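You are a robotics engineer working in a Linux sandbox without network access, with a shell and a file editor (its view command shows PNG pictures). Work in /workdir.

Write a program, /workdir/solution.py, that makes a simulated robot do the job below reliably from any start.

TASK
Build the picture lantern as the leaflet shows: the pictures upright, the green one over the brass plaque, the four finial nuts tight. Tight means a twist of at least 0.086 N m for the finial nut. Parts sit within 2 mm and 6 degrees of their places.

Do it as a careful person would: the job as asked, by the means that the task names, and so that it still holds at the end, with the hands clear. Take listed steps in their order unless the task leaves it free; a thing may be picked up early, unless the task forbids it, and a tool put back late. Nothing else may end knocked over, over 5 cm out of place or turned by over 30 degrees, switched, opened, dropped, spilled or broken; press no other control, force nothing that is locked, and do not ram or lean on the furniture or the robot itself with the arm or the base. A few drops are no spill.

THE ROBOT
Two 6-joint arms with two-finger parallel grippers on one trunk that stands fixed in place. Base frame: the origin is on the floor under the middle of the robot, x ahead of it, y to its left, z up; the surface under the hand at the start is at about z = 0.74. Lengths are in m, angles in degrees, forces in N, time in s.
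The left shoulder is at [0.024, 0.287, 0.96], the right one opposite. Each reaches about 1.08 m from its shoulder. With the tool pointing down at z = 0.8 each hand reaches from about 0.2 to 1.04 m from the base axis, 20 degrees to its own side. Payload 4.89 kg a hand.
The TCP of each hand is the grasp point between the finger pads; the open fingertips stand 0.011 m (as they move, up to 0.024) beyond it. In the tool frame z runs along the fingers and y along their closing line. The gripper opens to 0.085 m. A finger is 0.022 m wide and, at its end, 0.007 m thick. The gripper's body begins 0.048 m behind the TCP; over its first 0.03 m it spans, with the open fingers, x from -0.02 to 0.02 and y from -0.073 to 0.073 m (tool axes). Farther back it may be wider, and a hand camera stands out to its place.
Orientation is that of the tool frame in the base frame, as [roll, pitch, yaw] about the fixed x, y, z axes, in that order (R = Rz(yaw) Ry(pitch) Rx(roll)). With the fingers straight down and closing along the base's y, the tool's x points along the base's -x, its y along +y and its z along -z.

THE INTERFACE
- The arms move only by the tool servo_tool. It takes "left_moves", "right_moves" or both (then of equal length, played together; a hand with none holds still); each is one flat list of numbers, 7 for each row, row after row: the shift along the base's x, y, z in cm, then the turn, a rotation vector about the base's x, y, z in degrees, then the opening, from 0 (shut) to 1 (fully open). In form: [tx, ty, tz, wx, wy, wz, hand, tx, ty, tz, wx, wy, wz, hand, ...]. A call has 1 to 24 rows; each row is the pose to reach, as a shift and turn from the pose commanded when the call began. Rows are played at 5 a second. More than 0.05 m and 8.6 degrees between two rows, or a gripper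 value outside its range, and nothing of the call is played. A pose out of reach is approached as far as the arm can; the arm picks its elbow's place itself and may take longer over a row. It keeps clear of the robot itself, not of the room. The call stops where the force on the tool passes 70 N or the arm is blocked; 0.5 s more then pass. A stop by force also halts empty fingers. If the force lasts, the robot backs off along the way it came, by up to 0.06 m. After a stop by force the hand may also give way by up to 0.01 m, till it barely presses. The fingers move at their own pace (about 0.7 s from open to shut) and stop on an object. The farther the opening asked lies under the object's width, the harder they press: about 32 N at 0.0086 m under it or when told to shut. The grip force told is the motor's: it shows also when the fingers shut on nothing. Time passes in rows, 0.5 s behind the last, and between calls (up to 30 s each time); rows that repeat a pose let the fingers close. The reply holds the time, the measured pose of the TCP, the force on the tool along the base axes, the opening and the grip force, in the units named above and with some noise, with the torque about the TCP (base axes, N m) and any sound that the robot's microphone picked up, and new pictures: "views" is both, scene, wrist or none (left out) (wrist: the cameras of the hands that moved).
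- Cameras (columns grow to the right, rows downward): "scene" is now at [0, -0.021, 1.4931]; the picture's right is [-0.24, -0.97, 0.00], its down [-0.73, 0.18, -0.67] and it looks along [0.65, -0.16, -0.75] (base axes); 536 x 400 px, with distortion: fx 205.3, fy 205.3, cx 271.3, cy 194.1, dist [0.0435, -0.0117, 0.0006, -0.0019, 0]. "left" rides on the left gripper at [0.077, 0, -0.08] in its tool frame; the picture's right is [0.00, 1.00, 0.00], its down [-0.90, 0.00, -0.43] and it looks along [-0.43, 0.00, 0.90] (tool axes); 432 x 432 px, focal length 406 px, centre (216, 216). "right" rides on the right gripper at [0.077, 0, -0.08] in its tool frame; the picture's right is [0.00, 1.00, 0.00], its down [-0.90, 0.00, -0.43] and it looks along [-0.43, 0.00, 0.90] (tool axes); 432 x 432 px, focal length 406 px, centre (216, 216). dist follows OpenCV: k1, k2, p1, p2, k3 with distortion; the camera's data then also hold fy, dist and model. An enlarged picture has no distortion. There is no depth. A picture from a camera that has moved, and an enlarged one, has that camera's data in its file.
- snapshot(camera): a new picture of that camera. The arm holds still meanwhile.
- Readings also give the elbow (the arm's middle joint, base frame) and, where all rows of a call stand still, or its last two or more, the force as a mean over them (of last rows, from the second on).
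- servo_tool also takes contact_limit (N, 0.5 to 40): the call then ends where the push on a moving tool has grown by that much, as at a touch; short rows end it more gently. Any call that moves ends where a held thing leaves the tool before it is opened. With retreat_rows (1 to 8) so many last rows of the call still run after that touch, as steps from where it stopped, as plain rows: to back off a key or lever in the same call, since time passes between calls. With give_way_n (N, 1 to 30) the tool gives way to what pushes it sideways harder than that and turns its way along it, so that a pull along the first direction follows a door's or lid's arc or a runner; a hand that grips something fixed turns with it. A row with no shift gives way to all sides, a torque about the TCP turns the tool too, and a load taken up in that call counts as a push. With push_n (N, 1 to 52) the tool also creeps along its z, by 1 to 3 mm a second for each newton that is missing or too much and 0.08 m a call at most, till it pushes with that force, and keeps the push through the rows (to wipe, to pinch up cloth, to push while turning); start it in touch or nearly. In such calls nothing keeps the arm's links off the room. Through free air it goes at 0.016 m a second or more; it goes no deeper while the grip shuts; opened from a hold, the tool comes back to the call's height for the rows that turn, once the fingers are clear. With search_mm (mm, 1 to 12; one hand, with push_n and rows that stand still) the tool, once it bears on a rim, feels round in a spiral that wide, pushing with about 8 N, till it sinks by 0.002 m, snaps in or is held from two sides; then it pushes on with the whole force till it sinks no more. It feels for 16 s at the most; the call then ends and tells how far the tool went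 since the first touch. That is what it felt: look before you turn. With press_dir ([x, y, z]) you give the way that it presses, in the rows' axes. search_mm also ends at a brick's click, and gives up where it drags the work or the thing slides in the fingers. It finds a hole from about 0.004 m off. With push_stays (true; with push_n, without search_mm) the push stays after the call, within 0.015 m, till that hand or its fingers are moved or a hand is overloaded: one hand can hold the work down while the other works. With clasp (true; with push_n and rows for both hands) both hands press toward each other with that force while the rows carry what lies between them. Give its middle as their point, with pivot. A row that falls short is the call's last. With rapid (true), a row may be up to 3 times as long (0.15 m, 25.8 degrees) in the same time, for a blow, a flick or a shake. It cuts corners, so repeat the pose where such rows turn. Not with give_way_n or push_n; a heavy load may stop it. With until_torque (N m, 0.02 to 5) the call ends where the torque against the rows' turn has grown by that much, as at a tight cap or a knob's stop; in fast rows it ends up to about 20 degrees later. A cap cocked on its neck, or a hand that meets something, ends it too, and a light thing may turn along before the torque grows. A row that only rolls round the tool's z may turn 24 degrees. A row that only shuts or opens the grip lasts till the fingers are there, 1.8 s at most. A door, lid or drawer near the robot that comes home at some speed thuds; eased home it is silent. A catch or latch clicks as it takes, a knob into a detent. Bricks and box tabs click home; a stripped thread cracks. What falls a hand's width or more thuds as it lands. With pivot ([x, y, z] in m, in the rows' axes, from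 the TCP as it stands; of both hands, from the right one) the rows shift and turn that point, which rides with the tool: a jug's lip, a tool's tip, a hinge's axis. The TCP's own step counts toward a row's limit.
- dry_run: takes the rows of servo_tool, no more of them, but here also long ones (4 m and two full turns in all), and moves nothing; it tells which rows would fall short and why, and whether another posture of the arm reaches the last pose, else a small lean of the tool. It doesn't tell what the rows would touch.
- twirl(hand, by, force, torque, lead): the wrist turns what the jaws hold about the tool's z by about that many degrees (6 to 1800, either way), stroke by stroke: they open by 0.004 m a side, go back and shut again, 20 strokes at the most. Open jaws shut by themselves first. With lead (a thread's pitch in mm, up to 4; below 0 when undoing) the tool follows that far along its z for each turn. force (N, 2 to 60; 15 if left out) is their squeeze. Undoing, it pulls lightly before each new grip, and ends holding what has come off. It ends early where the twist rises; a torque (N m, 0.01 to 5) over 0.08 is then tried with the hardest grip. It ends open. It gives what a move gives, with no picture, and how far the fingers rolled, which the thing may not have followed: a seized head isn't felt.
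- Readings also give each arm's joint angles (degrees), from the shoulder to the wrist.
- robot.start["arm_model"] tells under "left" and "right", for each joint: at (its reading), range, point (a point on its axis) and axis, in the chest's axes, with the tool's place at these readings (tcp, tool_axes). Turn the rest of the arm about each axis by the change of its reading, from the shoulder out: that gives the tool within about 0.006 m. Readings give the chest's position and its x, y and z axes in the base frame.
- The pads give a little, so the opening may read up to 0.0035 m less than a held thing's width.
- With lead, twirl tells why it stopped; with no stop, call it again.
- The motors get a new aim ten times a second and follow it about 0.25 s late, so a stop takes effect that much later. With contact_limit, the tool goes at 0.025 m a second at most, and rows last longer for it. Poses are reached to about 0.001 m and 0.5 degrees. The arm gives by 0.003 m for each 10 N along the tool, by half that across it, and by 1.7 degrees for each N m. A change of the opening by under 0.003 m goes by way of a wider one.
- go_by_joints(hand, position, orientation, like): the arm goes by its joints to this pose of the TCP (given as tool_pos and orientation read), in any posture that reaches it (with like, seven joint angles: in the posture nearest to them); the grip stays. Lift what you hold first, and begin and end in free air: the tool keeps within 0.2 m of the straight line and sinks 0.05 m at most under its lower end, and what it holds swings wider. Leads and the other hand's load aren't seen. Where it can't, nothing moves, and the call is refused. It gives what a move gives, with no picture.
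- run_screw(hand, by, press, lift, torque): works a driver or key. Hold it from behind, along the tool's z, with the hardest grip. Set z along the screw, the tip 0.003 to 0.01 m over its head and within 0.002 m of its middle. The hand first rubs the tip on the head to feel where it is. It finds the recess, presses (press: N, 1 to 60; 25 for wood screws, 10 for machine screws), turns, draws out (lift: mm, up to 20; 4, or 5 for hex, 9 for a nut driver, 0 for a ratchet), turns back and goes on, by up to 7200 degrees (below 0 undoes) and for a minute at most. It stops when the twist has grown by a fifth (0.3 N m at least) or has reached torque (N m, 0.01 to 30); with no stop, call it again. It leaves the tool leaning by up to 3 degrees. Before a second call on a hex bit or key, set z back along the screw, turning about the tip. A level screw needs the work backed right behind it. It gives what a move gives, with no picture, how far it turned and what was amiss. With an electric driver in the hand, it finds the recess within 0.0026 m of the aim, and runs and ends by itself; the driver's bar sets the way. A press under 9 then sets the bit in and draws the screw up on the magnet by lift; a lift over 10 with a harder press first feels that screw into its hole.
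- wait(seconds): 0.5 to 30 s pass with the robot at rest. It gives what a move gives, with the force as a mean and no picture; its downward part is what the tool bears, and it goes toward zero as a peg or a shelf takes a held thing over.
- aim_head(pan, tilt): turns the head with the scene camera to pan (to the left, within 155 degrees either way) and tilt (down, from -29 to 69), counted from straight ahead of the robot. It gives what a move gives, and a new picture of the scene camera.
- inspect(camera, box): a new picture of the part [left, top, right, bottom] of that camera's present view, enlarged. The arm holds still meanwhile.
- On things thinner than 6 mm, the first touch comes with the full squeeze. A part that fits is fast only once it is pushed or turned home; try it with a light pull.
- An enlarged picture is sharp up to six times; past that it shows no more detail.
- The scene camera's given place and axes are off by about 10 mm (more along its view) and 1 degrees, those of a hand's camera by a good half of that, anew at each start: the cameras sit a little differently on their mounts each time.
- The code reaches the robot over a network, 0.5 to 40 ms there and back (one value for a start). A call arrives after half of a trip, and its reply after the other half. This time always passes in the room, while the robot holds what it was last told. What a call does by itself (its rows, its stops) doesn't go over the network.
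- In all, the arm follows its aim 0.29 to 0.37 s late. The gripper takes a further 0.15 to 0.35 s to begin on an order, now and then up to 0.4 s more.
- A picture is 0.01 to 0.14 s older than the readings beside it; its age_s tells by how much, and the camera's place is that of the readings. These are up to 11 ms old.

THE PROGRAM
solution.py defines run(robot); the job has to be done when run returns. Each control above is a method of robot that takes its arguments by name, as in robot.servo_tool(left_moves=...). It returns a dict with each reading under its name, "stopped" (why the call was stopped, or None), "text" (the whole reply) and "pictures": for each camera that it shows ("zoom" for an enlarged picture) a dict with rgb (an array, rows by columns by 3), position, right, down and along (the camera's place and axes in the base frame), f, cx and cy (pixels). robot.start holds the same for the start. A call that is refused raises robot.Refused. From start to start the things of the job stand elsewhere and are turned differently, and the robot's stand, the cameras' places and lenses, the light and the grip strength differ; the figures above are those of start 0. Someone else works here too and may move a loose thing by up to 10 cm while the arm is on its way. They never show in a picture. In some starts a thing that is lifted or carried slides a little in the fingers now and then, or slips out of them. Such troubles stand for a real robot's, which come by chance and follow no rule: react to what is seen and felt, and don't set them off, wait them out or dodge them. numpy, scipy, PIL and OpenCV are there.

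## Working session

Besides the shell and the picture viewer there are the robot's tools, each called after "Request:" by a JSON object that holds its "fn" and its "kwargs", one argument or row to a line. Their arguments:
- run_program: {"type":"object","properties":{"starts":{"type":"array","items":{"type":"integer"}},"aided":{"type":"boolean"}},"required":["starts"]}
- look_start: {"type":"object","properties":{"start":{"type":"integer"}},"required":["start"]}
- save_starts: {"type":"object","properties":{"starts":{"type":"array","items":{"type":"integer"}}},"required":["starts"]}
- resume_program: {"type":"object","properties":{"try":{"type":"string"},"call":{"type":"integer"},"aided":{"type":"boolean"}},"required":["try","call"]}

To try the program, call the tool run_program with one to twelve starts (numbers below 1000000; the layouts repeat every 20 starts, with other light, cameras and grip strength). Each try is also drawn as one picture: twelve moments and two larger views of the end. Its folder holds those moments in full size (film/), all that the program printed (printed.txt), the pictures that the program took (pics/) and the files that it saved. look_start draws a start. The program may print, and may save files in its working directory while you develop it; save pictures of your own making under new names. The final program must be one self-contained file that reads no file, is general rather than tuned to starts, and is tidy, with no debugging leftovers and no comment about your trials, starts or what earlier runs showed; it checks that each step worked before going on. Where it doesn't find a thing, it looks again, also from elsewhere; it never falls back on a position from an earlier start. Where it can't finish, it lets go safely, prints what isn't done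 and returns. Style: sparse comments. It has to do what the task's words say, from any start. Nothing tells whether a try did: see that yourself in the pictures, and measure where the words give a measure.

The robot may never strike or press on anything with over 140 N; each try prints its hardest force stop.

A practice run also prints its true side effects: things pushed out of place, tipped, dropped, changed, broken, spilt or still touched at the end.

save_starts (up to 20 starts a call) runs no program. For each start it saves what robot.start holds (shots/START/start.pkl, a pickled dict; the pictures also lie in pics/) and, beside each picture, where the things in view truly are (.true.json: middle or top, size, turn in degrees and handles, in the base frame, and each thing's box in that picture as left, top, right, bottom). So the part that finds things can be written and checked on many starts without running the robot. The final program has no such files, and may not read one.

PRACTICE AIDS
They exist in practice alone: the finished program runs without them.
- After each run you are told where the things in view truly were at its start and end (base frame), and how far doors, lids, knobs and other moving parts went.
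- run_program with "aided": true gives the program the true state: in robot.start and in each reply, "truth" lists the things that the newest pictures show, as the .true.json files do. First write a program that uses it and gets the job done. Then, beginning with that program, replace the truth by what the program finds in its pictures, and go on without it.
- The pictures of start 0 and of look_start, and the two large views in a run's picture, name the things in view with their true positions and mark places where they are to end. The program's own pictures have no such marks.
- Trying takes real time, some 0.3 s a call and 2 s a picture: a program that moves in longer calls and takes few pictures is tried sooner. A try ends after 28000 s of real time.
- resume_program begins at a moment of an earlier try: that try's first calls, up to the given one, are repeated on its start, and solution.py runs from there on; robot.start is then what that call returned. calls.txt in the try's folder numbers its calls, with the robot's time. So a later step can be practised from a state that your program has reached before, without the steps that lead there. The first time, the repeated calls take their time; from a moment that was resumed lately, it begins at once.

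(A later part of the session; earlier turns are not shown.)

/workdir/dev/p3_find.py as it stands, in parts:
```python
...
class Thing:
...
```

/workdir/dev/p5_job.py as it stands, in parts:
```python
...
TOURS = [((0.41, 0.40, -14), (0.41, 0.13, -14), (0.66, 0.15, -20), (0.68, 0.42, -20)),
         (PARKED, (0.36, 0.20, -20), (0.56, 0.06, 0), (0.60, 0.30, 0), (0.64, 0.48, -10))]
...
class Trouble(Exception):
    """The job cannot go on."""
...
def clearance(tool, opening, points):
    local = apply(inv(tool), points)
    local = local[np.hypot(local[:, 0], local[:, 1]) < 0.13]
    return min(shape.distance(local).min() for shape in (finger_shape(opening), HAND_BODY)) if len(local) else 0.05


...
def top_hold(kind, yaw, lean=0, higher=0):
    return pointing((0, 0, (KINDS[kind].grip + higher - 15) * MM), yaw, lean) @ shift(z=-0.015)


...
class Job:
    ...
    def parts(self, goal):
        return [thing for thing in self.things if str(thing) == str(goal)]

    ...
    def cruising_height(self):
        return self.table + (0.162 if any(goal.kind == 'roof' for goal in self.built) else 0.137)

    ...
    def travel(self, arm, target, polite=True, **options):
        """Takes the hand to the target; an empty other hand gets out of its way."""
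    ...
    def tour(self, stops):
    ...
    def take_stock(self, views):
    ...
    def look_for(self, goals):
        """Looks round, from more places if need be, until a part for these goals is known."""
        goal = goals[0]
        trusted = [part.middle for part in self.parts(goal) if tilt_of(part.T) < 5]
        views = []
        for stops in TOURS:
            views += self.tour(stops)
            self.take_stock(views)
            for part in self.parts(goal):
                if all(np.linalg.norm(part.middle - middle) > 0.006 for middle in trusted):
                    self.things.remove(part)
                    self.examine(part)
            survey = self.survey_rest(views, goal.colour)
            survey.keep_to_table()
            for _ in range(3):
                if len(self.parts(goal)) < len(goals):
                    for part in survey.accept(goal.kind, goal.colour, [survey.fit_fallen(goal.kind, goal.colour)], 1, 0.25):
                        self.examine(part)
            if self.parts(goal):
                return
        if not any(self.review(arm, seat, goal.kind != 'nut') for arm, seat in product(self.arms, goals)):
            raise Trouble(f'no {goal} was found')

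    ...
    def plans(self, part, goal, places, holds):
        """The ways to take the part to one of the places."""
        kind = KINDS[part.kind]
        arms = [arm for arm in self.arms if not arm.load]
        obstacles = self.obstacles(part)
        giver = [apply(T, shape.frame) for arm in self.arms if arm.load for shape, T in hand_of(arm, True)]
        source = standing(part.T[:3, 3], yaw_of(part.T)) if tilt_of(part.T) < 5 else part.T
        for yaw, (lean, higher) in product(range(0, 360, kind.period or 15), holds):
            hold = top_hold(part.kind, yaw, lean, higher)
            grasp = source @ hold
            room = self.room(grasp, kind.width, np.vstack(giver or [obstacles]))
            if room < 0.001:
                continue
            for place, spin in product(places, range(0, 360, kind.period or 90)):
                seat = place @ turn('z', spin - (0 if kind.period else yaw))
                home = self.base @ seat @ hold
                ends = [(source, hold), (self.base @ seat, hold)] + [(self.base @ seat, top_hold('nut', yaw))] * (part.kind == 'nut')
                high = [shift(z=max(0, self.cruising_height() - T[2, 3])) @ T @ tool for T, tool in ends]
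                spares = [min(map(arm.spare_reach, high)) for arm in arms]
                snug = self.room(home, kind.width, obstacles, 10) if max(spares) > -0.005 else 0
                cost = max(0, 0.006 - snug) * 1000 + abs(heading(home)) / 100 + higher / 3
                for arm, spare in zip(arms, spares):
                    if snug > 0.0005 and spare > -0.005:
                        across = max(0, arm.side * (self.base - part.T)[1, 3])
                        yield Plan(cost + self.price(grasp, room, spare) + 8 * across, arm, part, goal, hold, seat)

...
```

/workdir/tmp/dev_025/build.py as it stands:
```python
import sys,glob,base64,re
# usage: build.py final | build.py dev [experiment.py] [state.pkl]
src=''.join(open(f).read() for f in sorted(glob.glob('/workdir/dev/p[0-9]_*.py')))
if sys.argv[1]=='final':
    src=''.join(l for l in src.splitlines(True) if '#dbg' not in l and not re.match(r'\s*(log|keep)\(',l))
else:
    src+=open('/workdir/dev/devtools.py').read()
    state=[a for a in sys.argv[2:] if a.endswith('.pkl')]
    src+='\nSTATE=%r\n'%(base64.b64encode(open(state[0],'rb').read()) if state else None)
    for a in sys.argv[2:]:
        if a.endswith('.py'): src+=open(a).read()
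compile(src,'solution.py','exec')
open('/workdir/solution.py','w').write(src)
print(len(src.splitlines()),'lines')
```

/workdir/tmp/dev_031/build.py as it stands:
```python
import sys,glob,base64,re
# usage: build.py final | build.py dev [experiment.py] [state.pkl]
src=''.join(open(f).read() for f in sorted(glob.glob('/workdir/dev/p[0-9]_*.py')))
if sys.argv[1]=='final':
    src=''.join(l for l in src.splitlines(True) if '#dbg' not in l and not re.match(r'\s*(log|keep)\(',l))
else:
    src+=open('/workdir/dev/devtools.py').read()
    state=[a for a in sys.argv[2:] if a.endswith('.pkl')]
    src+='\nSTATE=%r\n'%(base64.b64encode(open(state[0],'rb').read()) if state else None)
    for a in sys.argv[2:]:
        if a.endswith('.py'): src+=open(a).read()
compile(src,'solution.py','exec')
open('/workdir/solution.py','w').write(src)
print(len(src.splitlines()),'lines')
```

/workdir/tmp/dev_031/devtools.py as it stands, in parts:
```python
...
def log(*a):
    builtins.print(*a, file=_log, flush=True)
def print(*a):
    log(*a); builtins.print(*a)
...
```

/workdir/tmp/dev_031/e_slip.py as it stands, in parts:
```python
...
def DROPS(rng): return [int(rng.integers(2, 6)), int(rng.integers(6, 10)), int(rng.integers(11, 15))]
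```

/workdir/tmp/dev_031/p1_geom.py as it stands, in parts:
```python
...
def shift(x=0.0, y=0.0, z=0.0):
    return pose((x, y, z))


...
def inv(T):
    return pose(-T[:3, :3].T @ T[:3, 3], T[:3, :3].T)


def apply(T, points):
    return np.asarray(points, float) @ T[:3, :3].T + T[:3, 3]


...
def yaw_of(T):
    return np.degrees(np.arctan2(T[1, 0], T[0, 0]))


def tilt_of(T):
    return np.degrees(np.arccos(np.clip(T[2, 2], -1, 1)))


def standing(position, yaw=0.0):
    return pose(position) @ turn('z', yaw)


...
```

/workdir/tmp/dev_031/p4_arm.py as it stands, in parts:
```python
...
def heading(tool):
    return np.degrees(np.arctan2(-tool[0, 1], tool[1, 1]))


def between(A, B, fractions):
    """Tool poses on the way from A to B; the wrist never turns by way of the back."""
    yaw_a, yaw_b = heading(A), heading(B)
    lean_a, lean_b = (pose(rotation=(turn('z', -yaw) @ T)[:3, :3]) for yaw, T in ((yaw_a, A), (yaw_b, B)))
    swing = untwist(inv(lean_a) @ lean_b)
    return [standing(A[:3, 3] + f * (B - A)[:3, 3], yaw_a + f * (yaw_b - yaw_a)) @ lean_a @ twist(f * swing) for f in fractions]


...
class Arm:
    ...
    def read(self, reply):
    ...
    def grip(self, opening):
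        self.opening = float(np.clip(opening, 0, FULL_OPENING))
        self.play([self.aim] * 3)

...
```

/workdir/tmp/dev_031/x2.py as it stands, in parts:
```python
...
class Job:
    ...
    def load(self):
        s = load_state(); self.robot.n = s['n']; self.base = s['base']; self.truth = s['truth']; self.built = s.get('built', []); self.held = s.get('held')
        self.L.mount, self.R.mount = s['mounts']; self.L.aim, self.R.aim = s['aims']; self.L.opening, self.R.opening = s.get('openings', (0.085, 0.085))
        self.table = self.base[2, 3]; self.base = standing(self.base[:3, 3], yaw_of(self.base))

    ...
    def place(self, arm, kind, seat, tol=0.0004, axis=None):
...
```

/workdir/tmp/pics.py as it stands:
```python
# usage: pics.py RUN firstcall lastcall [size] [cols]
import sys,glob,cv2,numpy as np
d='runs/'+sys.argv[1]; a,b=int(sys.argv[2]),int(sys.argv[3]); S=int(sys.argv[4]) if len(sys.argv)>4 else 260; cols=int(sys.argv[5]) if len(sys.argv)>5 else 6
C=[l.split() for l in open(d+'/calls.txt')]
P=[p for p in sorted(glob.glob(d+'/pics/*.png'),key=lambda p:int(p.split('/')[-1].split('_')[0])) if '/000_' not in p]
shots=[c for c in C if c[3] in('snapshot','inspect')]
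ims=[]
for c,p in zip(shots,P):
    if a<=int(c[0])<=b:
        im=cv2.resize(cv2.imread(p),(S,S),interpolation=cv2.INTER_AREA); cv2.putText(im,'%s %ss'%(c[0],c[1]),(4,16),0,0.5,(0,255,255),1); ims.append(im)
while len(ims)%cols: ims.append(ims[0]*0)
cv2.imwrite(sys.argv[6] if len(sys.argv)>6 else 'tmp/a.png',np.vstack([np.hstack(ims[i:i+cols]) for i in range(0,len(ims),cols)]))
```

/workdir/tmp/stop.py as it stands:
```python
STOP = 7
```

View /workdir/tmp/a.png

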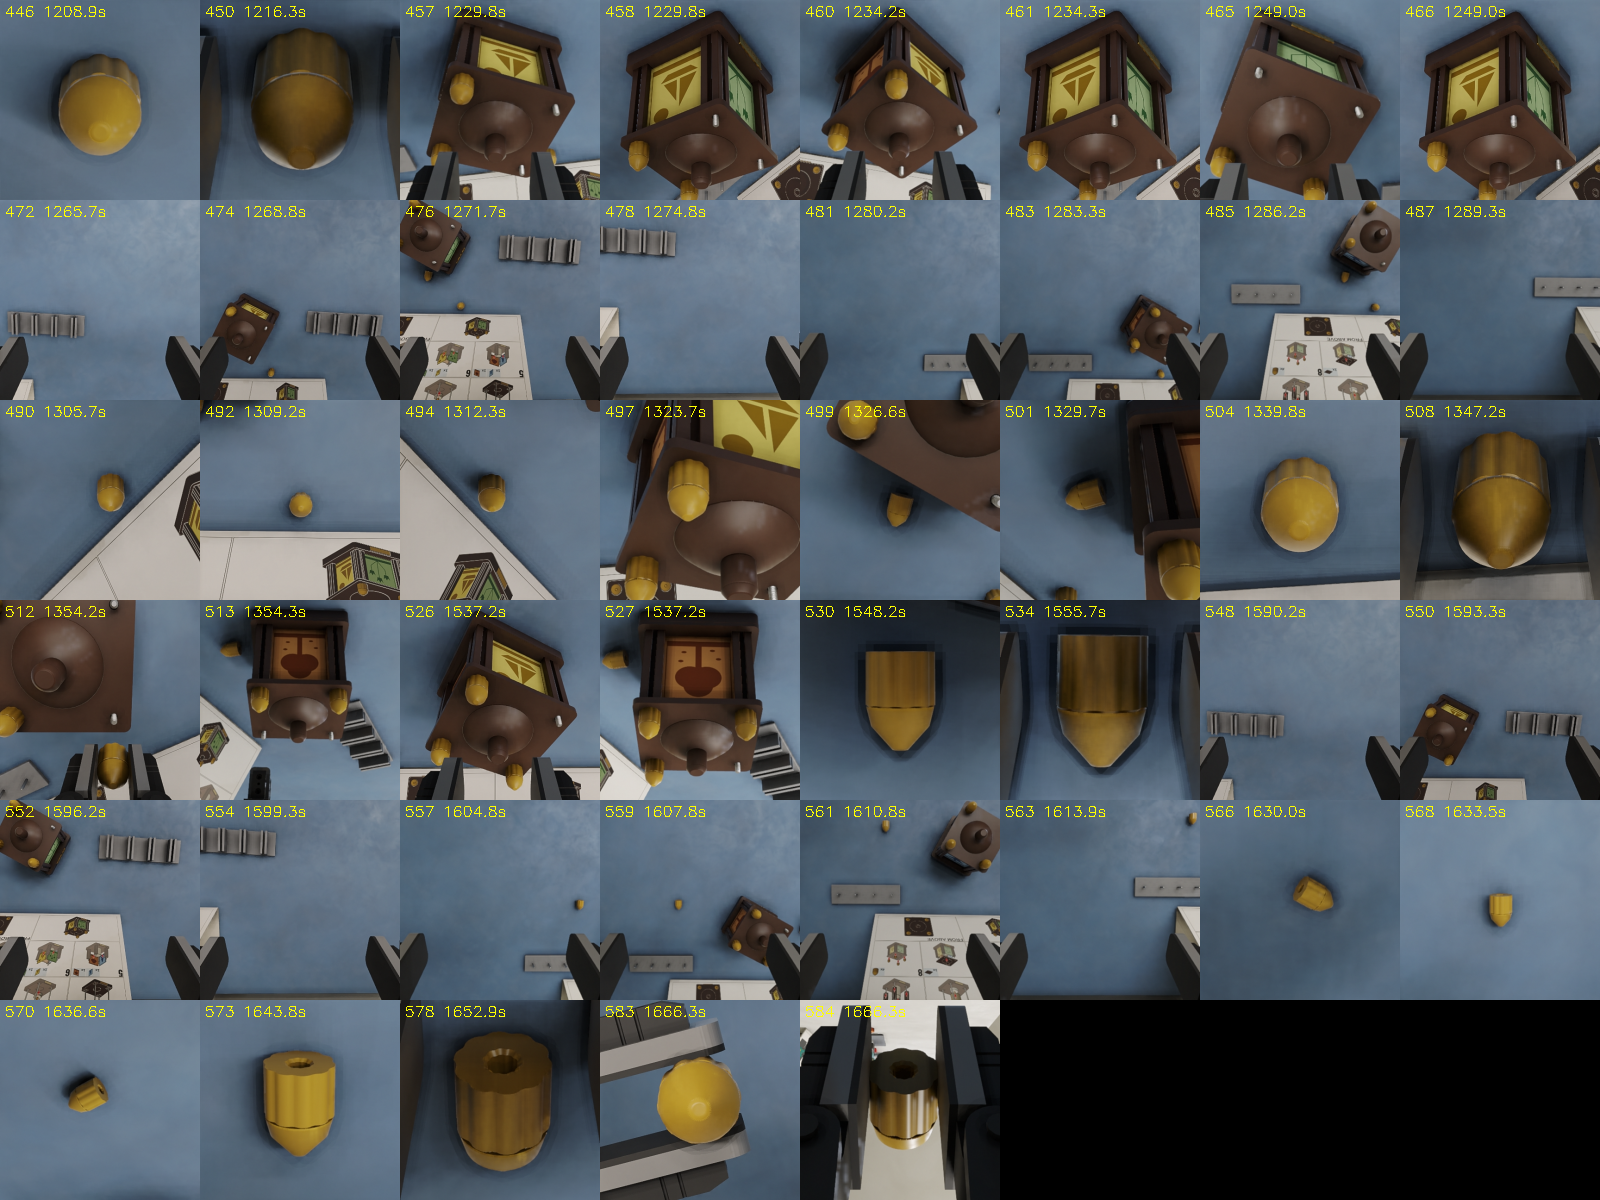

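View /workdir/tmp/b.png

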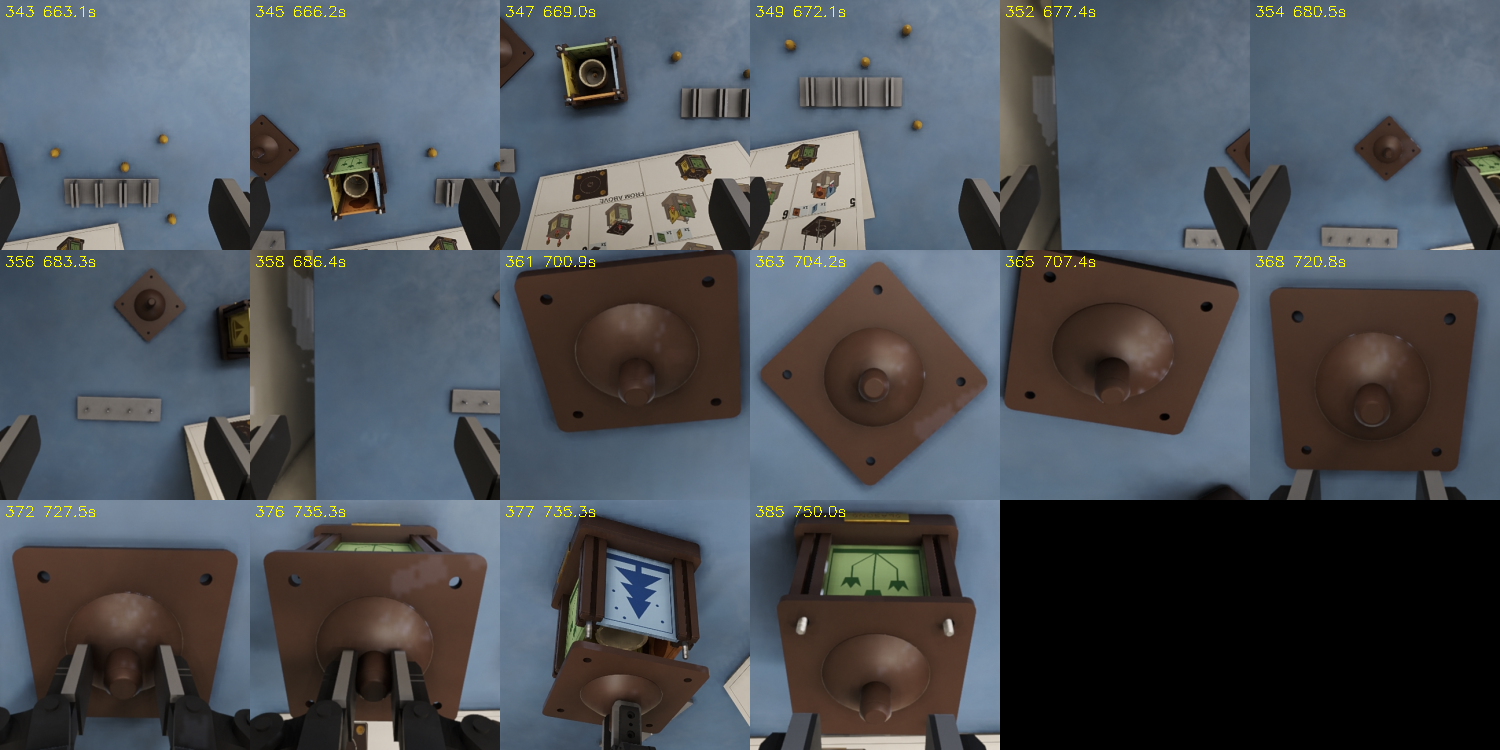

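```bash
cd /workdir && python3 tmp/pics.py 032_start208 118 175 200 8; python3 tmp/pics.py 032_start205 1 19 250 4 tmp/b1.png;  python3 tmp/pics.py 032_start205 390 420 250 4 tmp/b2.png; python3 -c "
import cv2,numpy as np
a,b=cv2.imread('tmp/b1.png'),cv2.imread('tmp/b2.png'); cv2.imwrite('tmp/b.png',np.vstack([a,b]))"; sed -n 106,118p runs/032_start208/calls.txt;  sed -n 331,343p runs/032_start207/calls.txt
```

```text
106 213.6 s servo_tool
107 213.6 s inspect
108 215.8 s servo_tool
109 217.7 s servo_tool
110 219.6 s servo_tool
111 221.5 s servo_tool
112 223.4 s servo_tool
113 225.3 s servo_tool
114 227.8 s servo_tool
115 231.7 s servo_tool
116 235.6 s servo_tool
117 237.7 s servo_tool
118 237.7 s snapshot
331 639.2 s servo_tool
332 639.2 s inspect
333 641.1 s servo_tool
334 643.0 s servo_tool
335 645.0 s servo_tool
336 646.9 s servo_tool
337 648.7 s servo_tool
338 650.4 s servo_tool
339 652.8 s servo_tool
340 657.2 s servo_tool
341 661.1 s servo_tool
342 663.1 s servo_tool
343 663.1 s snapshot
```

View /workdir/tmp/a.png

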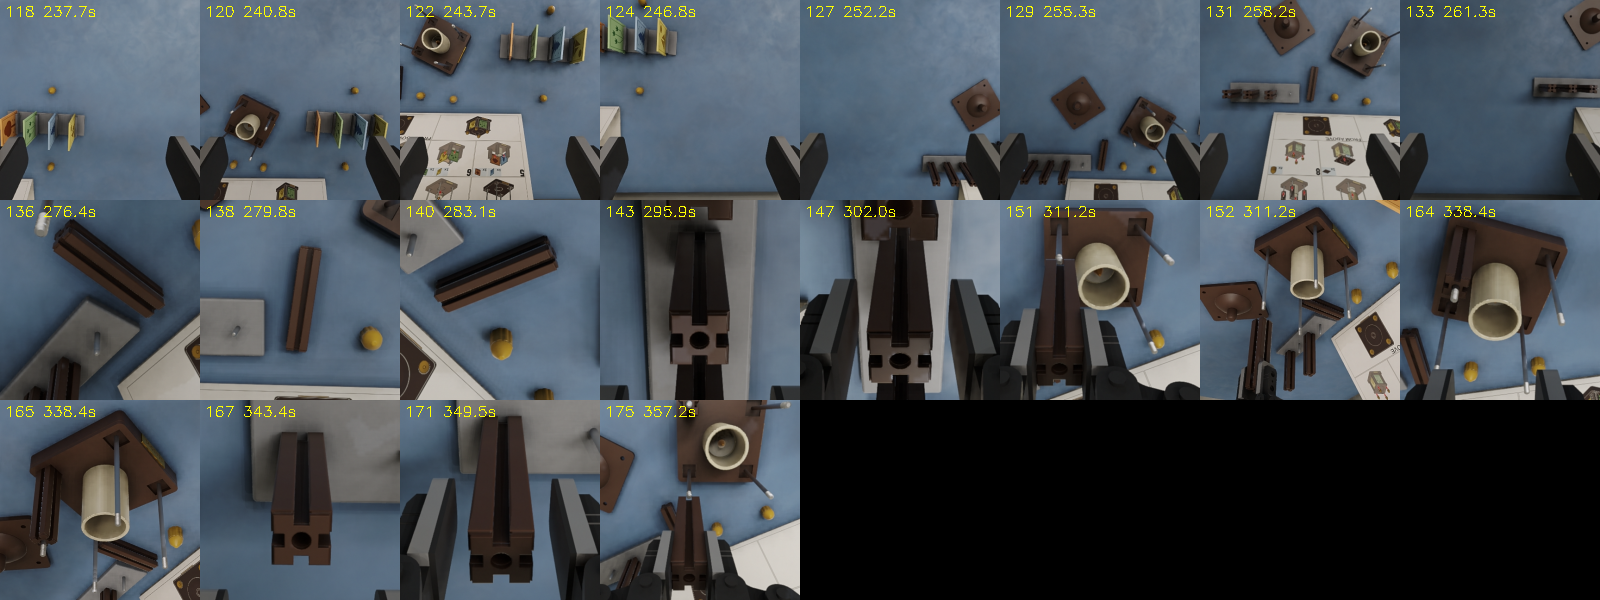

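View /workdir/tmp/b.png

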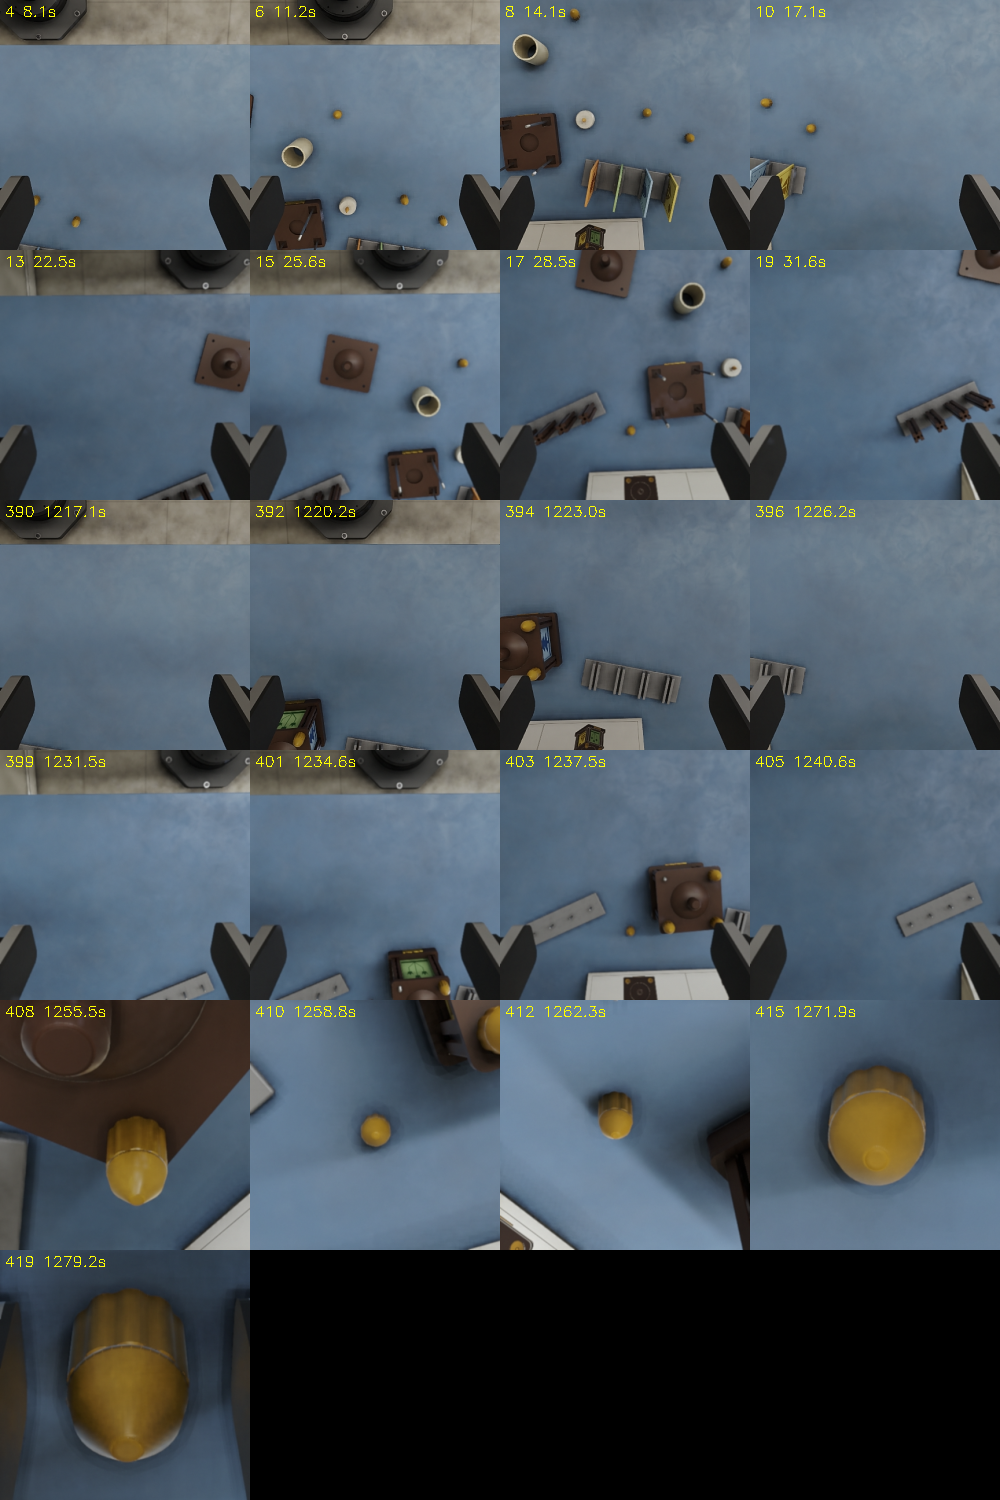

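```bash
cd /workdir && cat dev/e_stop.py tmp/stop.py; cat dev/e_fault.py | head -60; grep -n "saved" runs/031_start158/log.txt | sed -n 6,10p; grep -n "saved" runs/031_start162/log.txt | sed -n 6,14p; sed -n 116,140p runs/031_start158/log.txt | cut -c1-420
```

```text
_out = Job.carry_out
def carry_out(self, goals):
    if len(self.built) >= STOP: raise Trouble('enough')
    return _out(self, goals)
Job.carry_out = carry_out
STOP = 7

import warnings; warnings.simplefilter('ignore')
_check, _choose, _out = Job.check, Job.choose, Job.carry_out
done = set()
def once(key):
    if key in done: return False
    done.add(key); return True
def check(self, arm, goal):
    error = _check(self, arm, goal)
    if error is not None and len(self.built) in BAD and once(('bad', len(self.built))):
        log('FAULT sits badly', goal); return error @ shift(z=0.0017 - error[2, 3])
    return error
def choose(self, goals, parts):
    if len(self.built) in RELAY and once(('relay', len(self.built))):
        log('FAULT relay', goals[0])
        return cheapest(plan for part in parts for plan in self.plans(part, None, self.free_places(part), [(0, 0)]))
    return _choose(self, goals, parts)
_carry = Job.carry
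def carry(self, arm, place):
    k = len(self.built)
    if k in MOVE and once(('move', k)):
        old = self.base; self.base = shift(-0.05, 0.04 if k % 2 else -0.04) @ old @ turn('z', 14); log('FAULT base', fmt(old))
        place = self.base @ inv(old) @ place
    return _carry(self, arm, place)
Job.check, Job.choose, Job.carry = check, choose, carry
BAD, RELAY, MOVE = (0, 1, 3, 6, 9, 10, 11), (1, 4, 12), (5, 8, 13)
100:== saved built5 at call 169 time 320.5
116:== saved built6 at call 191 time 363.1
141:== saved lost246 at call 246 time 466.8
152:== saved lost283 at call 283 time 550.6
163:== saved lost320 at call 320 time 633.1
115:== saved lost212 at call 212 time 412.3
154:== saved built3 at call 262 time 512.5
178:== saved built4 at call 298 time 589.9
206:== saved built5 at call 334 time 663.5
242:== saved built5 at call 392 time 789.4
259:== saved built6 at call 417 time 836.4
284:== saved lost471 at call 471 time 940.0
295:== saved lost509 at call 509 time 1025.0
307:== saved lost546 at call 546 time 1105.1
== saved built6 at call 191 time 363.1
PLAN blue panel  left cost 3.79 headings -2 -80 lean 0 call 191 363.1
   spot blue panel [ 0.41  3.93 -0.04] mm [ 1.92  0.   -0.06] deg 0.96 183
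   settle [0.19] miss [ 0.129  0.135 -0.386] angle 0.21
   spot blue panel [-0.26 -0.04  0.09] mm [-0.05 -0.   -0.02] deg 0.76 156
   gripped 0.0034 [-0.03  0.23  0.42] [ 0.03 -0.01 -0.29] mm [ 0.04 -0.1  -0.03] deg
   [202] servo_tool: heard: thud
!! DROP blue panel 0.06 call 204
   base by left [ 0.23 -0.09 -0.29] mm [-0.12 -0.02 -0.01] deg 0.66 1340 fine [-0.34 -0.21  0.04] mm [ 0.01  0.   -0.06] deg 0.75 195
   base by right [-0.1   0.02  0.43] mm [-0.02 -0.08 -0.21] deg 0.68 1524 fine [ 0.1  -0.04 -0.04] mm [-0.    0.    0.14] deg 0.86 239
   perched [ 1.87 -5.11  0.78] mm [ -7.39   1.97 -10.49] deg 0.31 156
   placed [ 0.92 -0.32  2.47] mm [ 0.2  -0.06  0.89] deg 0.19 149
   base by left [-0.04  0.74  0.23] mm [-0.05  0.01  0.06] deg 0.66 1359 fine [ 0.06 -0.54 -0.24] mm [ 0.01 -0.01 -0.02] deg 0.7 247
   base by right [0.03 0.17 0.44] mm [-0.04 -0.07 -0.01] deg 0.65 1526 fine [ 0.1   0.02 -0.08] mm [-0.    0.    0.01] deg 0.83 240
   perched [ 3.34 -5.84  5.25] mm [ 0.11  4.94 10.38] deg 0.19 280
   placed [-0.42 -0.46  1.61] mm [-0.03  0.08  0.3 ] deg 0.15 186
   base by left [ 0.18 -0.08 -0.53] mm [-0.06  0.06 -0.  ] deg 0.68 1426 fine [-0.11  0.    0.13] mm [ 0.01 -0.01  0.08] deg 0.79 232
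   base by right [ 0.02 -0.03  0.46] mm [-0.02 -0.07 -0.03] deg 0.66 1530 fine [ 0.07  0.03 -0.07] mm [-0.  0. -0.] deg 0.87 241
   perched [-10.3   -6.82   5.29] mm [-2.21 -1.61  5.61] deg 0.29 206
   placed [-0.01  0.23  1.46] mm [-0.05 -0.32  0.21] deg 0.17 142
!! LOST blue panel call 216
TRUTH base [0.602, -0.049, 0.799] y10 t0; light [0.602, -0.049, 0.774] y-151 t0; tube [0.603, -0.048, 0.79] y51 t0; post [0.556, -0.015, 0.8] y-80 t0; post [0.635, -0.002, 0.8] y-170 t0; post [0.569, -0.095, 0.8] y-170 t0; post [0.648, -0.081, 0.8] y-80 t0; green panel [0.766, 0.135, 0.786] y-2 t4; yellow panel [0.769, 0.24, 0.786] y-2 t2; orange panel [0.764, 0.085, 0.786] y-2 t2; blue panel [0.747, 0.151, 0.784] y-
find lantern [0.1, 0.11, 0.08, 0.1, 0.67, 0.67, 0.67, 0.67, 0.24, 0.21, 0.26, 0.22, 0.31, 0.3, 0.3, 0.2, 0.67]
STOCK 10 base [602.67 -47.75 739.91] mm [0.   0.   9.71] deg leaflet 0.40 [ 1.001 -0.206]; roof 0.76 [ 0.463 -0.301]; rack 0.64 [0.766 0.165]; orange panel 0.62 [0.765 0.086]; yellow panel 0.63 [0.77  0.236]; board 0.86 [ 0.754 -0.345]; nut 0.64 [0.526 0.328]; nut 0.61 [0.562 0.049]; nut 0.59 [0.622 0.126]; nut 0.58 [0.694 0.158]
   examine blue panel tilt 6 [0.764 0.137 0.784] 0.52 -> 0.52 [747.06 165.3  745.23] mm [-20.01   0.06 178.47] deg
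```

```bash
cd /workdir && python3 - <<'E'
def sub(f,a,b):
    s=open(f).read(); assert s.count(a)==1,(f,a,s.count(a)); open(f,'w').write(s.replace(a,b))
sub('dev/p5_job.py',"""        trusted = [part.middle for part in self.parts(goal) if tilt_of(part.T) < 5]
        views = []
        for stops in TOURS:
            views += self.tour(stops)
            self.take_stock(views)
""","""        trusted = [part.middle for part in self.parts(goal) if tilt_of(part.T) < 5]
        bystanders = [thing for thing in self.things if str(thing) != str(goal)]
        views = []
        for stops in TOURS:
            views += self.tour(stops)
            self.take_stock(views)
            self.things += [thing for thing in bystanders if not self.parts(thing)]
""")
E
cat > dev/e_at.py <<'E'

import warnings; warnings.simplefilter('ignore')
_carry, _out = Job.carry, Job.carry_out
def carry(self, arm, place):
    k = len(self.built)
    if k in DROPS and arm.aim[2, 3] < self.table + 0.14:
        f = DROPS.pop(k)
        part = arm.load.part
        hover = shift(z=max(0, self.cruising_height() - place[2, 3])) @ place @ inv(arm.load.held)
        top = shift(z=hover[2, 3] - arm.aim[2, 3]) @ arm.aim
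        self.travel(arm, between(top, hover, [f])[0])
        arm.opening = arm.width + 0.008
        self.travel(arm, hover); self.robot.wait(seconds=1); arm.grip(0)
        log('!! DROP', part, round(f, 2), 'call', self.robot.n)
    return _carry(self, arm, place)
def carry_out(self, goals):
    if len(self.built) >= STOP: raise Trouble('enough')
    return _out(self, goals)
Job.carry, Job.carry_out = carry, carry_out
E
echo "STOP = 8; DROPS = {}" > tmp/stop.py; python3 dev/build.py dev dev/e_at.py tmp/stop.py runs/031_start158/state_built6.pkl
```

```text
1830 lines
```

Request:
{"fn": "resume_program", "kwargs": {
  "try": "031_start158",
  "call": 216,
  "aided": true
}}

```text
start 158: the program ran to its end; ended at 779 s after 176 calls; force stops 0; side effects: none; picture: runs/033_start158/film.png
truly, at the start (base frame, m): lantern base middle [0.602, -0.049, 0.799], turned 9.0 degrees; battery tea light middle [0.591, -0.228, 0.758], turned -154.0 degrees; diffuser tube middle [0.693, -0.165, 0.77], turned 48.0 degrees; corner post middle [0.763, -0.279, 0.792], turned -97.0 degrees; corner post middle [0.757, -0.324, 0.792], turned -97.0 degrees; corner post middle [0.751, -0.368, 0.792], turned -97.0 degrees; corner post middle [0.745, -0.413, 0.792], turned -97.0 degrees; spring panel middle [0.766, 0.136, 0.786], turned -2.0 degrees; summer panel middle [0.769, 0.24, 0.786], turned -2.0 degrees; autumn panel middle [0.764, 0.085, 0.786], turned -2.0 degrees; winter panel middle [0.767, 0.191, 0.786], turned -2.0 degrees; lantern roof middle [0.463, -0.301, 0.76], turned -176.0 degrees; finial nut middle [0.694, 0.157, 0.752], turned 110.0 degrees; finial nut middle [0.561, 0.049, 0.752], turned -170.0 degrees; finial nut middle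 [0.526, 0.327, 0.752], turned -67.0 degrees; finial nut middle [0.621, 0.125, 0.752], turned 75.0 degrees
truly, at the end (base frame, m): lantern base middle [0.602, -0.049, 0.799], turned 10.0 degrees; diffuser tube middle [0.603, -0.048, 0.79], turned 51.0 degrees; corner post middle [0.556, -0.016, 0.8], turned -81.0 degrees; corner post middle [0.635, -0.003, 0.8], turned -170.0 degrees; corner post middle [0.569, -0.095, 0.8], turned -170.0 degrees; corner post middle [0.648, -0.081, 0.8], turned -81.0 degrees; spring panel middle [0.48, 0.177, 0.742], turned -90.0 degrees; summer panel middle [0.769, 0.252, 0.786], turned 0.0 degrees; autumn panel middle [0.596, -0.01, 0.801], turned 9.0 degrees; winter panel middle [0.563, -0.055, 0.801], turned -81.0 degrees; lantern roof middle [0.463, -0.301, 0.76], turned -176.0 degrees; finial nut middle [0.694, 0.157, 0.752], turned 110.0 degrees; finial nut middle [0.561, 0.049, 0.752], turned -170.0 degrees; finial nut middle [0.526, 0.327, 0.752], turned -67.0 degrees; finial nut middle [0.621, 0.125, 0.752], turned 75.0 degrees
Stopped: enough.
Not done: yellow panel, green panel, roof, nut, nut, nut, nut.
```

```bash
cd /workdir && grep -v "base by\|settle\|touch\|perched\|find lantern" runs/033_start158/log.txt | cut -c1-430
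```

```text
== saved ready at call 191 time 404.8
PLAN blue panel  left cost 3.79 headings -2 -80 lean 0 call 191 404.8
   spot blue panel [ 7.96  3.01 -0.  ] mm [ 1.18  0.   -0.07] deg 0.35 132
!! LOST blue panel call 193
TRUTH base [0.602, -0.049, 0.799] y10 t0; light [0.602, -0.049, 0.774] y-151 t0; tube [0.603, -0.048, 0.79] y51 t0; post [0.556, -0.015, 0.8] y-80 t0; post [0.635, -0.002, 0.8] y-170 t0; post [0.569, -0.095, 0.8] y-170 t0; post [0.648, -0.081, 0.8] y-80 t0; green panel [0.766, 0.135, 0.786] y-2 t4; yellow panel [0.769, 0.24, 0.786] y-2 t2; orange panel [0.764, 0.085, 0.786] y-2 t2; blue panel [0.747, 0.151, 0.784] y-2 t20; roo
STOCK 10 base [602.5  -47.9  739.91] mm [0.   0.   9.76] deg leaflet 0.75 [ 0.993 -0.125]; roof 0.77 [ 0.463 -0.301]; rack 0.00 [0.766 0.165]; yellow panel 0.63 [0.77  0.236]; orange panel 0.66 [0.764 0.086]; board 0.00 [ 0.753 -0.345]; nut 0.64 [0.621 0.126]; nut 0.63 [0.526 0.327]; nut 0.62 [0.562 0.049]; nut 0.61 [0.695 0.158]
   examine blue panel tilt 17 [0.747 0.15  0.791] 0.5 -> 0.53 [747.45 164.88 745.54] mm [-19.74   0.27 178.35] deg
== saved lost222 at call 222 time 469.9
PLAN blue panel  left cost 11.10 headings -2 -80 lean 0 call 222 469.9
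   spot blue panel [ 0.13 -0.76 -0.1 ] mm [-0.63 -0.02  0.34] deg 0.85 101
   spot blue panel [-0.98 -0.25 -0.52] mm [ 1.74  0.13 -0.23] deg 0.69 119
   gripped 0.0082 [0.24 0.36 8.51] [-1.13  1.41 -5.38] mm [ 0.16 -0.4  -0.17] deg
!! LOST blue panel call 230
TRUTH base [0.602, -0.049, 0.799] y10 t0; tube [0.603, -0.048, 0.79] y51 t0; post [0.556, -0.015, 0.8] y-80 t0; post [0.635, -0.002, 0.8] y-170 t0; post [0.569, -0.095, 0.8] y-170 t0; post [0.648, -0.081, 0.8] y-80 t0; green panel [0.766, 0.144, 0.794] y-2 t15; yellow panel [0.771, 0.254, 0.786] y-1 t4; orange panel [0.769, 0.098, 0.786] y-1 t4; blue panel [0.747, 0.153, 0.79] y-1 t20; roof [0.463, -0.301, 0.76] y-176 t0; nut 
STOCK 10 base [602.44 -47.72 739.91] mm [0.   0.   9.77] deg leaflet 0.38 [ 0.989 -0.089]; roof 0.77 [ 0.463 -0.301]; rack 0.00 [0.77  0.176]; yellow panel 0.67 [0.77  0.252]; orange panel 0.66 [0.77  0.097]; board 0.00 [ 0.753 -0.345]; nut 0.66 [0.526 0.328]; nut 0.60 [0.562 0.049]; nut 0.60 [0.621 0.125]; nut 0.57 [0.695 0.158]
   examine blue panel tilt 172 [0.769 0.147 0.795] 0.55 -> 0.4 [759.23 162.53 747.21] mm [-13.25  -0.72 179.94] deg
== saved lost259 at call 259 time 552.3
SIDE blue panel left cost 22.28 heading 90 tilt 32 hold [-0.   -6.41 52.41] mm [180. -45.  90.] deg call 259
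   spot blue panel [-2.89  0.21  0.03] mm [ 0.12  0.05 -0.2 ] deg 0.8 256
   spot blue panel [-0.54  0.19 -0.14] mm [-0.   -0.13  0.2 ] deg 0.64 293
   gripped 0.0689 [-0.11  0.07  1.96] [-0.15 -0.03 -0.97] mm [-0.04  0.03 -0.01] deg
!! LOST blue panel call 275
TRUTH base [0.602, -0.049, 0.799] y10 t0; tube [0.603, -0.048, 0.79] y51 t0; post [0.556, -0.015, 0.8] y-80 t0; post [0.635, -0.002, 0.8] y-170 t0; post [0.569, -0.095, 0.8] y-170 t0; post [0.648, -0.081, 0.8] y-80 t0; green panel [0.48, 0.18, 0.742] y-91 t90; yellow panel [0.769, 0.252, 0.786] y0 t0; orange panel [0.769, 0.094, 0.786] y0 t4; blue panel [0.481, 0.18, 0.745] y-90 t90; roof [0.463, -0.301, 0.76] y-176 t0; nut [0
STOCK 10 base [602.67 -47.8  739.91] mm [0.   0.   9.71] deg leaflet 0.59 [ 0.991 -0.101]; roof 0.76 [ 0.463 -0.301]; rack 0.00 [0.769 0.176]; yellow panel 0.67 [0.77  0.251]; orange panel 0.63 [0.77  0.094]; board 0.00 [ 0.753 -0.345]; nut 0.66 [0.526 0.327]; nut 0.63 [0.562 0.049]; nut 0.59 [0.621 0.125]; nut 0.55 [0.695 0.158]
   examine blue panel tilt 90 [0.481 0.18  0.745] 0.78 -> 0.76 [522.78 179.53 744.65] mm [ 89.48   0.03 -89.98] deg
== saved lost304 at call 304 time 646.4
SIDE blue panel left cost 1.25 heading 0 tilt 1 hold [ 0.   13.07 46.  ] mm [ 90. -90.   0.] deg call 304
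   spot blue panel [-0.13 -0.26 -0.16] mm [-0.04 -0.   -0.03] deg 0.95 382
   spot blue panel [0.26 0.02 0.32] mm [-0.05 -0.01  0.07] deg 0.77 403
   gripped 0.069 [-0.28 -0.03  1.71] [ 0.38  0.16 -0.49] mm [ 0.06 -0.05 -0.08] deg
PLAN blue panel  right cost 8.94 headings -1 -80 lean 0 call 314 670.2
   spot blue panel [ 0.11 -0.25  0.17] mm [-0.28  0.08  0.13] deg 0.62 452
   gripped 0.0035 [-0.06 -0.2   0.29] [-0.22  0.02 -0.13] mm [-0.33  0.15  0.06] deg
   make way left
   held change [0.48 0.22 0.72] mm [ 0.14 -0.88  0.29] deg 0.72 208
   face right -80.69895282052521 15 + -15 -10 0
   placed [-0.12  0.4   0.23] mm [-0.04 -0.22 -0.12] deg 0.93 118
== saved built7 at call 339 time 720.2
PLAN orange panel  left cost 3.08 headings -0 10 lean 0 call 339 720.2
   spot orange panel [ 1.14 -2.63 -0.02] mm [-2.24  0.    0.12] deg 0.95 133
   spot orange panel [-0.38  0.17 -0.06] mm [ 0.03  0.   -0.03] deg 0.84 154
   gripped 0.0035 [-0.13  0.39  0.06] [-0.4  -0.1   0.03] mm [ 0.06  0.21 -0.06] deg
   held change [-0.1   0.77  0.99] mm [0.04 0.3  0.49] deg 0.64 225
   wiggled [-0.53  0.88  1.43] mm [ 0.12  0.03 -0.09] deg [0.2 0.1 0.4]
   placed [-0.    0.1   0.34] mm [-0.45  0.04  0.02] deg 0.97 95
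== saved built8 at call 362 time 765.4
Stopped: enough.
TRUTH base [0.602, -0.049, 0.799] y10 t0; tube [0.603, -0.048, 0.79] y51 t0; post [0.556, -0.016, 0.8] y-81 t0; post [0.635, -0.003, 0.8] y-170 t0; post [0.569, -0.095, 0.8] y-170 t0; post [0.648, -0.081, 0.8] y-81 t0; green panel [0.48, 0.177, 0.742] y-90 t90; yellow panel [0.769, 0.252, 0.786] y0 t0; orange panel [0.596, -0.01, 0.801] y9 t0; blue panel [0.563, -0.055, 0.801] y-81 t0; roof [0.463, -0.301, 0.76] y-176 t0; nut 
Not done: yellow panel, green panel, roof, nut, nut, nut, nut.
```

```bash
cd /workdir && cat > tmp/r1.py <<'E'
exec(open('/workdir/dev/lib.py').read())
s=pickle.load(open(sys.argv[1],'rb'))
print([(k,c,np.round(T[:3,3],3).tolist(),round(tilt_of(T))) for k,c,T,_ in s['things'] if k=='panel'])
th=[Thing(k,c,T) for k,c,T,_ in s['things']]
part=[t for t in th if str(t)=='blue panel'][0]
obs=np.vstack([apply(t.T,t.shape.frame) for t in th if t is not part])
for yaw in (0,180):
  for lean in (0,14,-14,28,-28):
    g=part.T@top_hold('panel',yaw,lean)
    print(yaw,lean,round(heading(g)),'open %.1f shut %.1f'%(clearance(g,17.8,obs)*1e3,clearance(g,5.8,obs)*1e3))
E
python3 tmp/r1.py runs/033_start158/state_lost222.pkl
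```

```text
[('panel', 'yellow', [0.77, 0.236, 0.745], 3), ('panel', 'orange', [0.764, 0.086, 0.745], 2), ('panel', 'green', [0.766, 0.137, 0.744], 1), ('panel', 'blue', [0.747, 0.165, 0.746], 20)]
0 0 178 open 2.5 shut -1.7
0 14 178 open 1.2 shut -1.7
0 -14 178 open 1.9 shut -1.7
0 28 178 open -0.8 shut -1.4
0 -28 178 open 1.9 shut -1.7
180 0 -2 open 2.5 shut -1.7
180 14 -2 open 1.9 shut -1.7
180 -14 -2 open 1.2 shut -1.7
180 28 -2 open 1.9 shut -1.7
180 -28 -2 open -0.8 shut -1.4
```

```bash
cd /workdir && python3 - <<'E'
def sub(f,a,b):
    s=open(f).read(); assert s.count(a)==1,(f,a,s.count(a)); open(f,'w').write(s.replace(a,b))
sub('dev/p5_job.py',"""        source = standing(part.T[:3, 3], yaw_of(part.T)) if tilt_of(part.T) < 5 else part.T
""","""        upright = tilt_of(part.T) < 5
        source = standing(part.T[:3, 3], yaw_of(part.T)) if upright else part.T
        least_room = 0.003 if part.kind == 'panel' and not (upright or giver) else 0.001
""")
sub('dev/p5_job.py',"""            if room < 0.001:
                continue
""","""            if room < least_room:
                continue
""")
E
echo "STOP = 7; DROPS = {}" > tmp/stop.py; python3 dev/build.py dev dev/e_at.py tmp/stop.py runs/031_start158/state_built6.pkl
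```

```text
1832 lines
```

Request:
{"fn": "resume_program", "kwargs": {
  "try": "031_start158",
  "call": 216,
  "aided": true
}}

```text
start 158: the program ran to its end; ended at 1097 s after 337 calls; force stops 0; side effects: none; picture: runs/034_start158/film.png
truly, at the start (base frame, m): lantern base middle [0.602, -0.049, 0.799], turned 9.0 degrees; battery tea light middle [0.591, -0.228, 0.758], turned -154.0 degrees; diffuser tube middle [0.693, -0.165, 0.77], turned 48.0 degrees; corner post middle [0.763, -0.279, 0.792], turned -97.0 degrees; corner post middle [0.757, -0.324, 0.792], turned -97.0 degrees; corner post middle [0.751, -0.368, 0.792], turned -97.0 degrees; corner post middle [0.745, -0.413, 0.792], turned -97.0 degrees; spring panel middle [0.766, 0.136, 0.786], turned -2.0 degrees; summer panel middle [0.769, 0.24, 0.786], turned -2.0 degrees; autumn panel middle [0.764, 0.085, 0.786], turned -2.0 degrees; winter panel middle [0.767, 0.191, 0.786], turned -2.0 degrees; lantern roof middle [0.463, -0.301, 0.76], turned -176.0 degrees; finial nut middle [0.694, 0.157, 0.752], turned 110.0 degrees; finial nut middle [0.561, 0.049, 0.752], turned -170.0 degrees; finial nut middle [0.526, 0.327, 0.752], turned -67.0 degrees; finial nut middle [0.621, 0.125, 0.752], turned 75.0 degrees
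truly, at the end (base frame, m): lantern base middle [0.602, -0.049, 0.799], turned 10.0 degrees; diffuser tube middle [0.603, -0.048, 0.79], turned 51.0 degrees; corner post middle [0.556, -0.015, 0.8], turned -80.0 degrees; corner post middle [0.635, -0.002, 0.8], turned -170.0 degrees; corner post middle [0.569, -0.095, 0.8], turned -170.0 degrees; corner post middle [0.648, -0.081, 0.8], turned -80.0 degrees; spring panel middle [0.766, 0.135, 0.786], turned -2.0 degrees; summer panel middle [0.769, 0.24, 0.786], turned -2.0 degrees; autumn panel middle [0.764, 0.085, 0.786], turned -2.0 degrees; winter panel middle [0.747, 0.151, 0.784], turned -2.0 degrees; lantern roof middle [0.463, -0.301, 0.76], turned -176.0 degrees; finial nut middle [0.694, 0.157, 0.752], turned 110.0 degrees; finial nut middle [0.561, 0.049, 0.752], turned -170.0 degrees; finial nut middle [0.526, 0.327, 0.752], turned -67.0 degrees; finial nut middle [0.621, 0.125, 0.752], turned 75.0 degrees
Stopped: the blue panel could not be put in its place.
Not done: blue panel, orange panel, yellow panel, green panel, roof, nut, nut, nut, nut.
```

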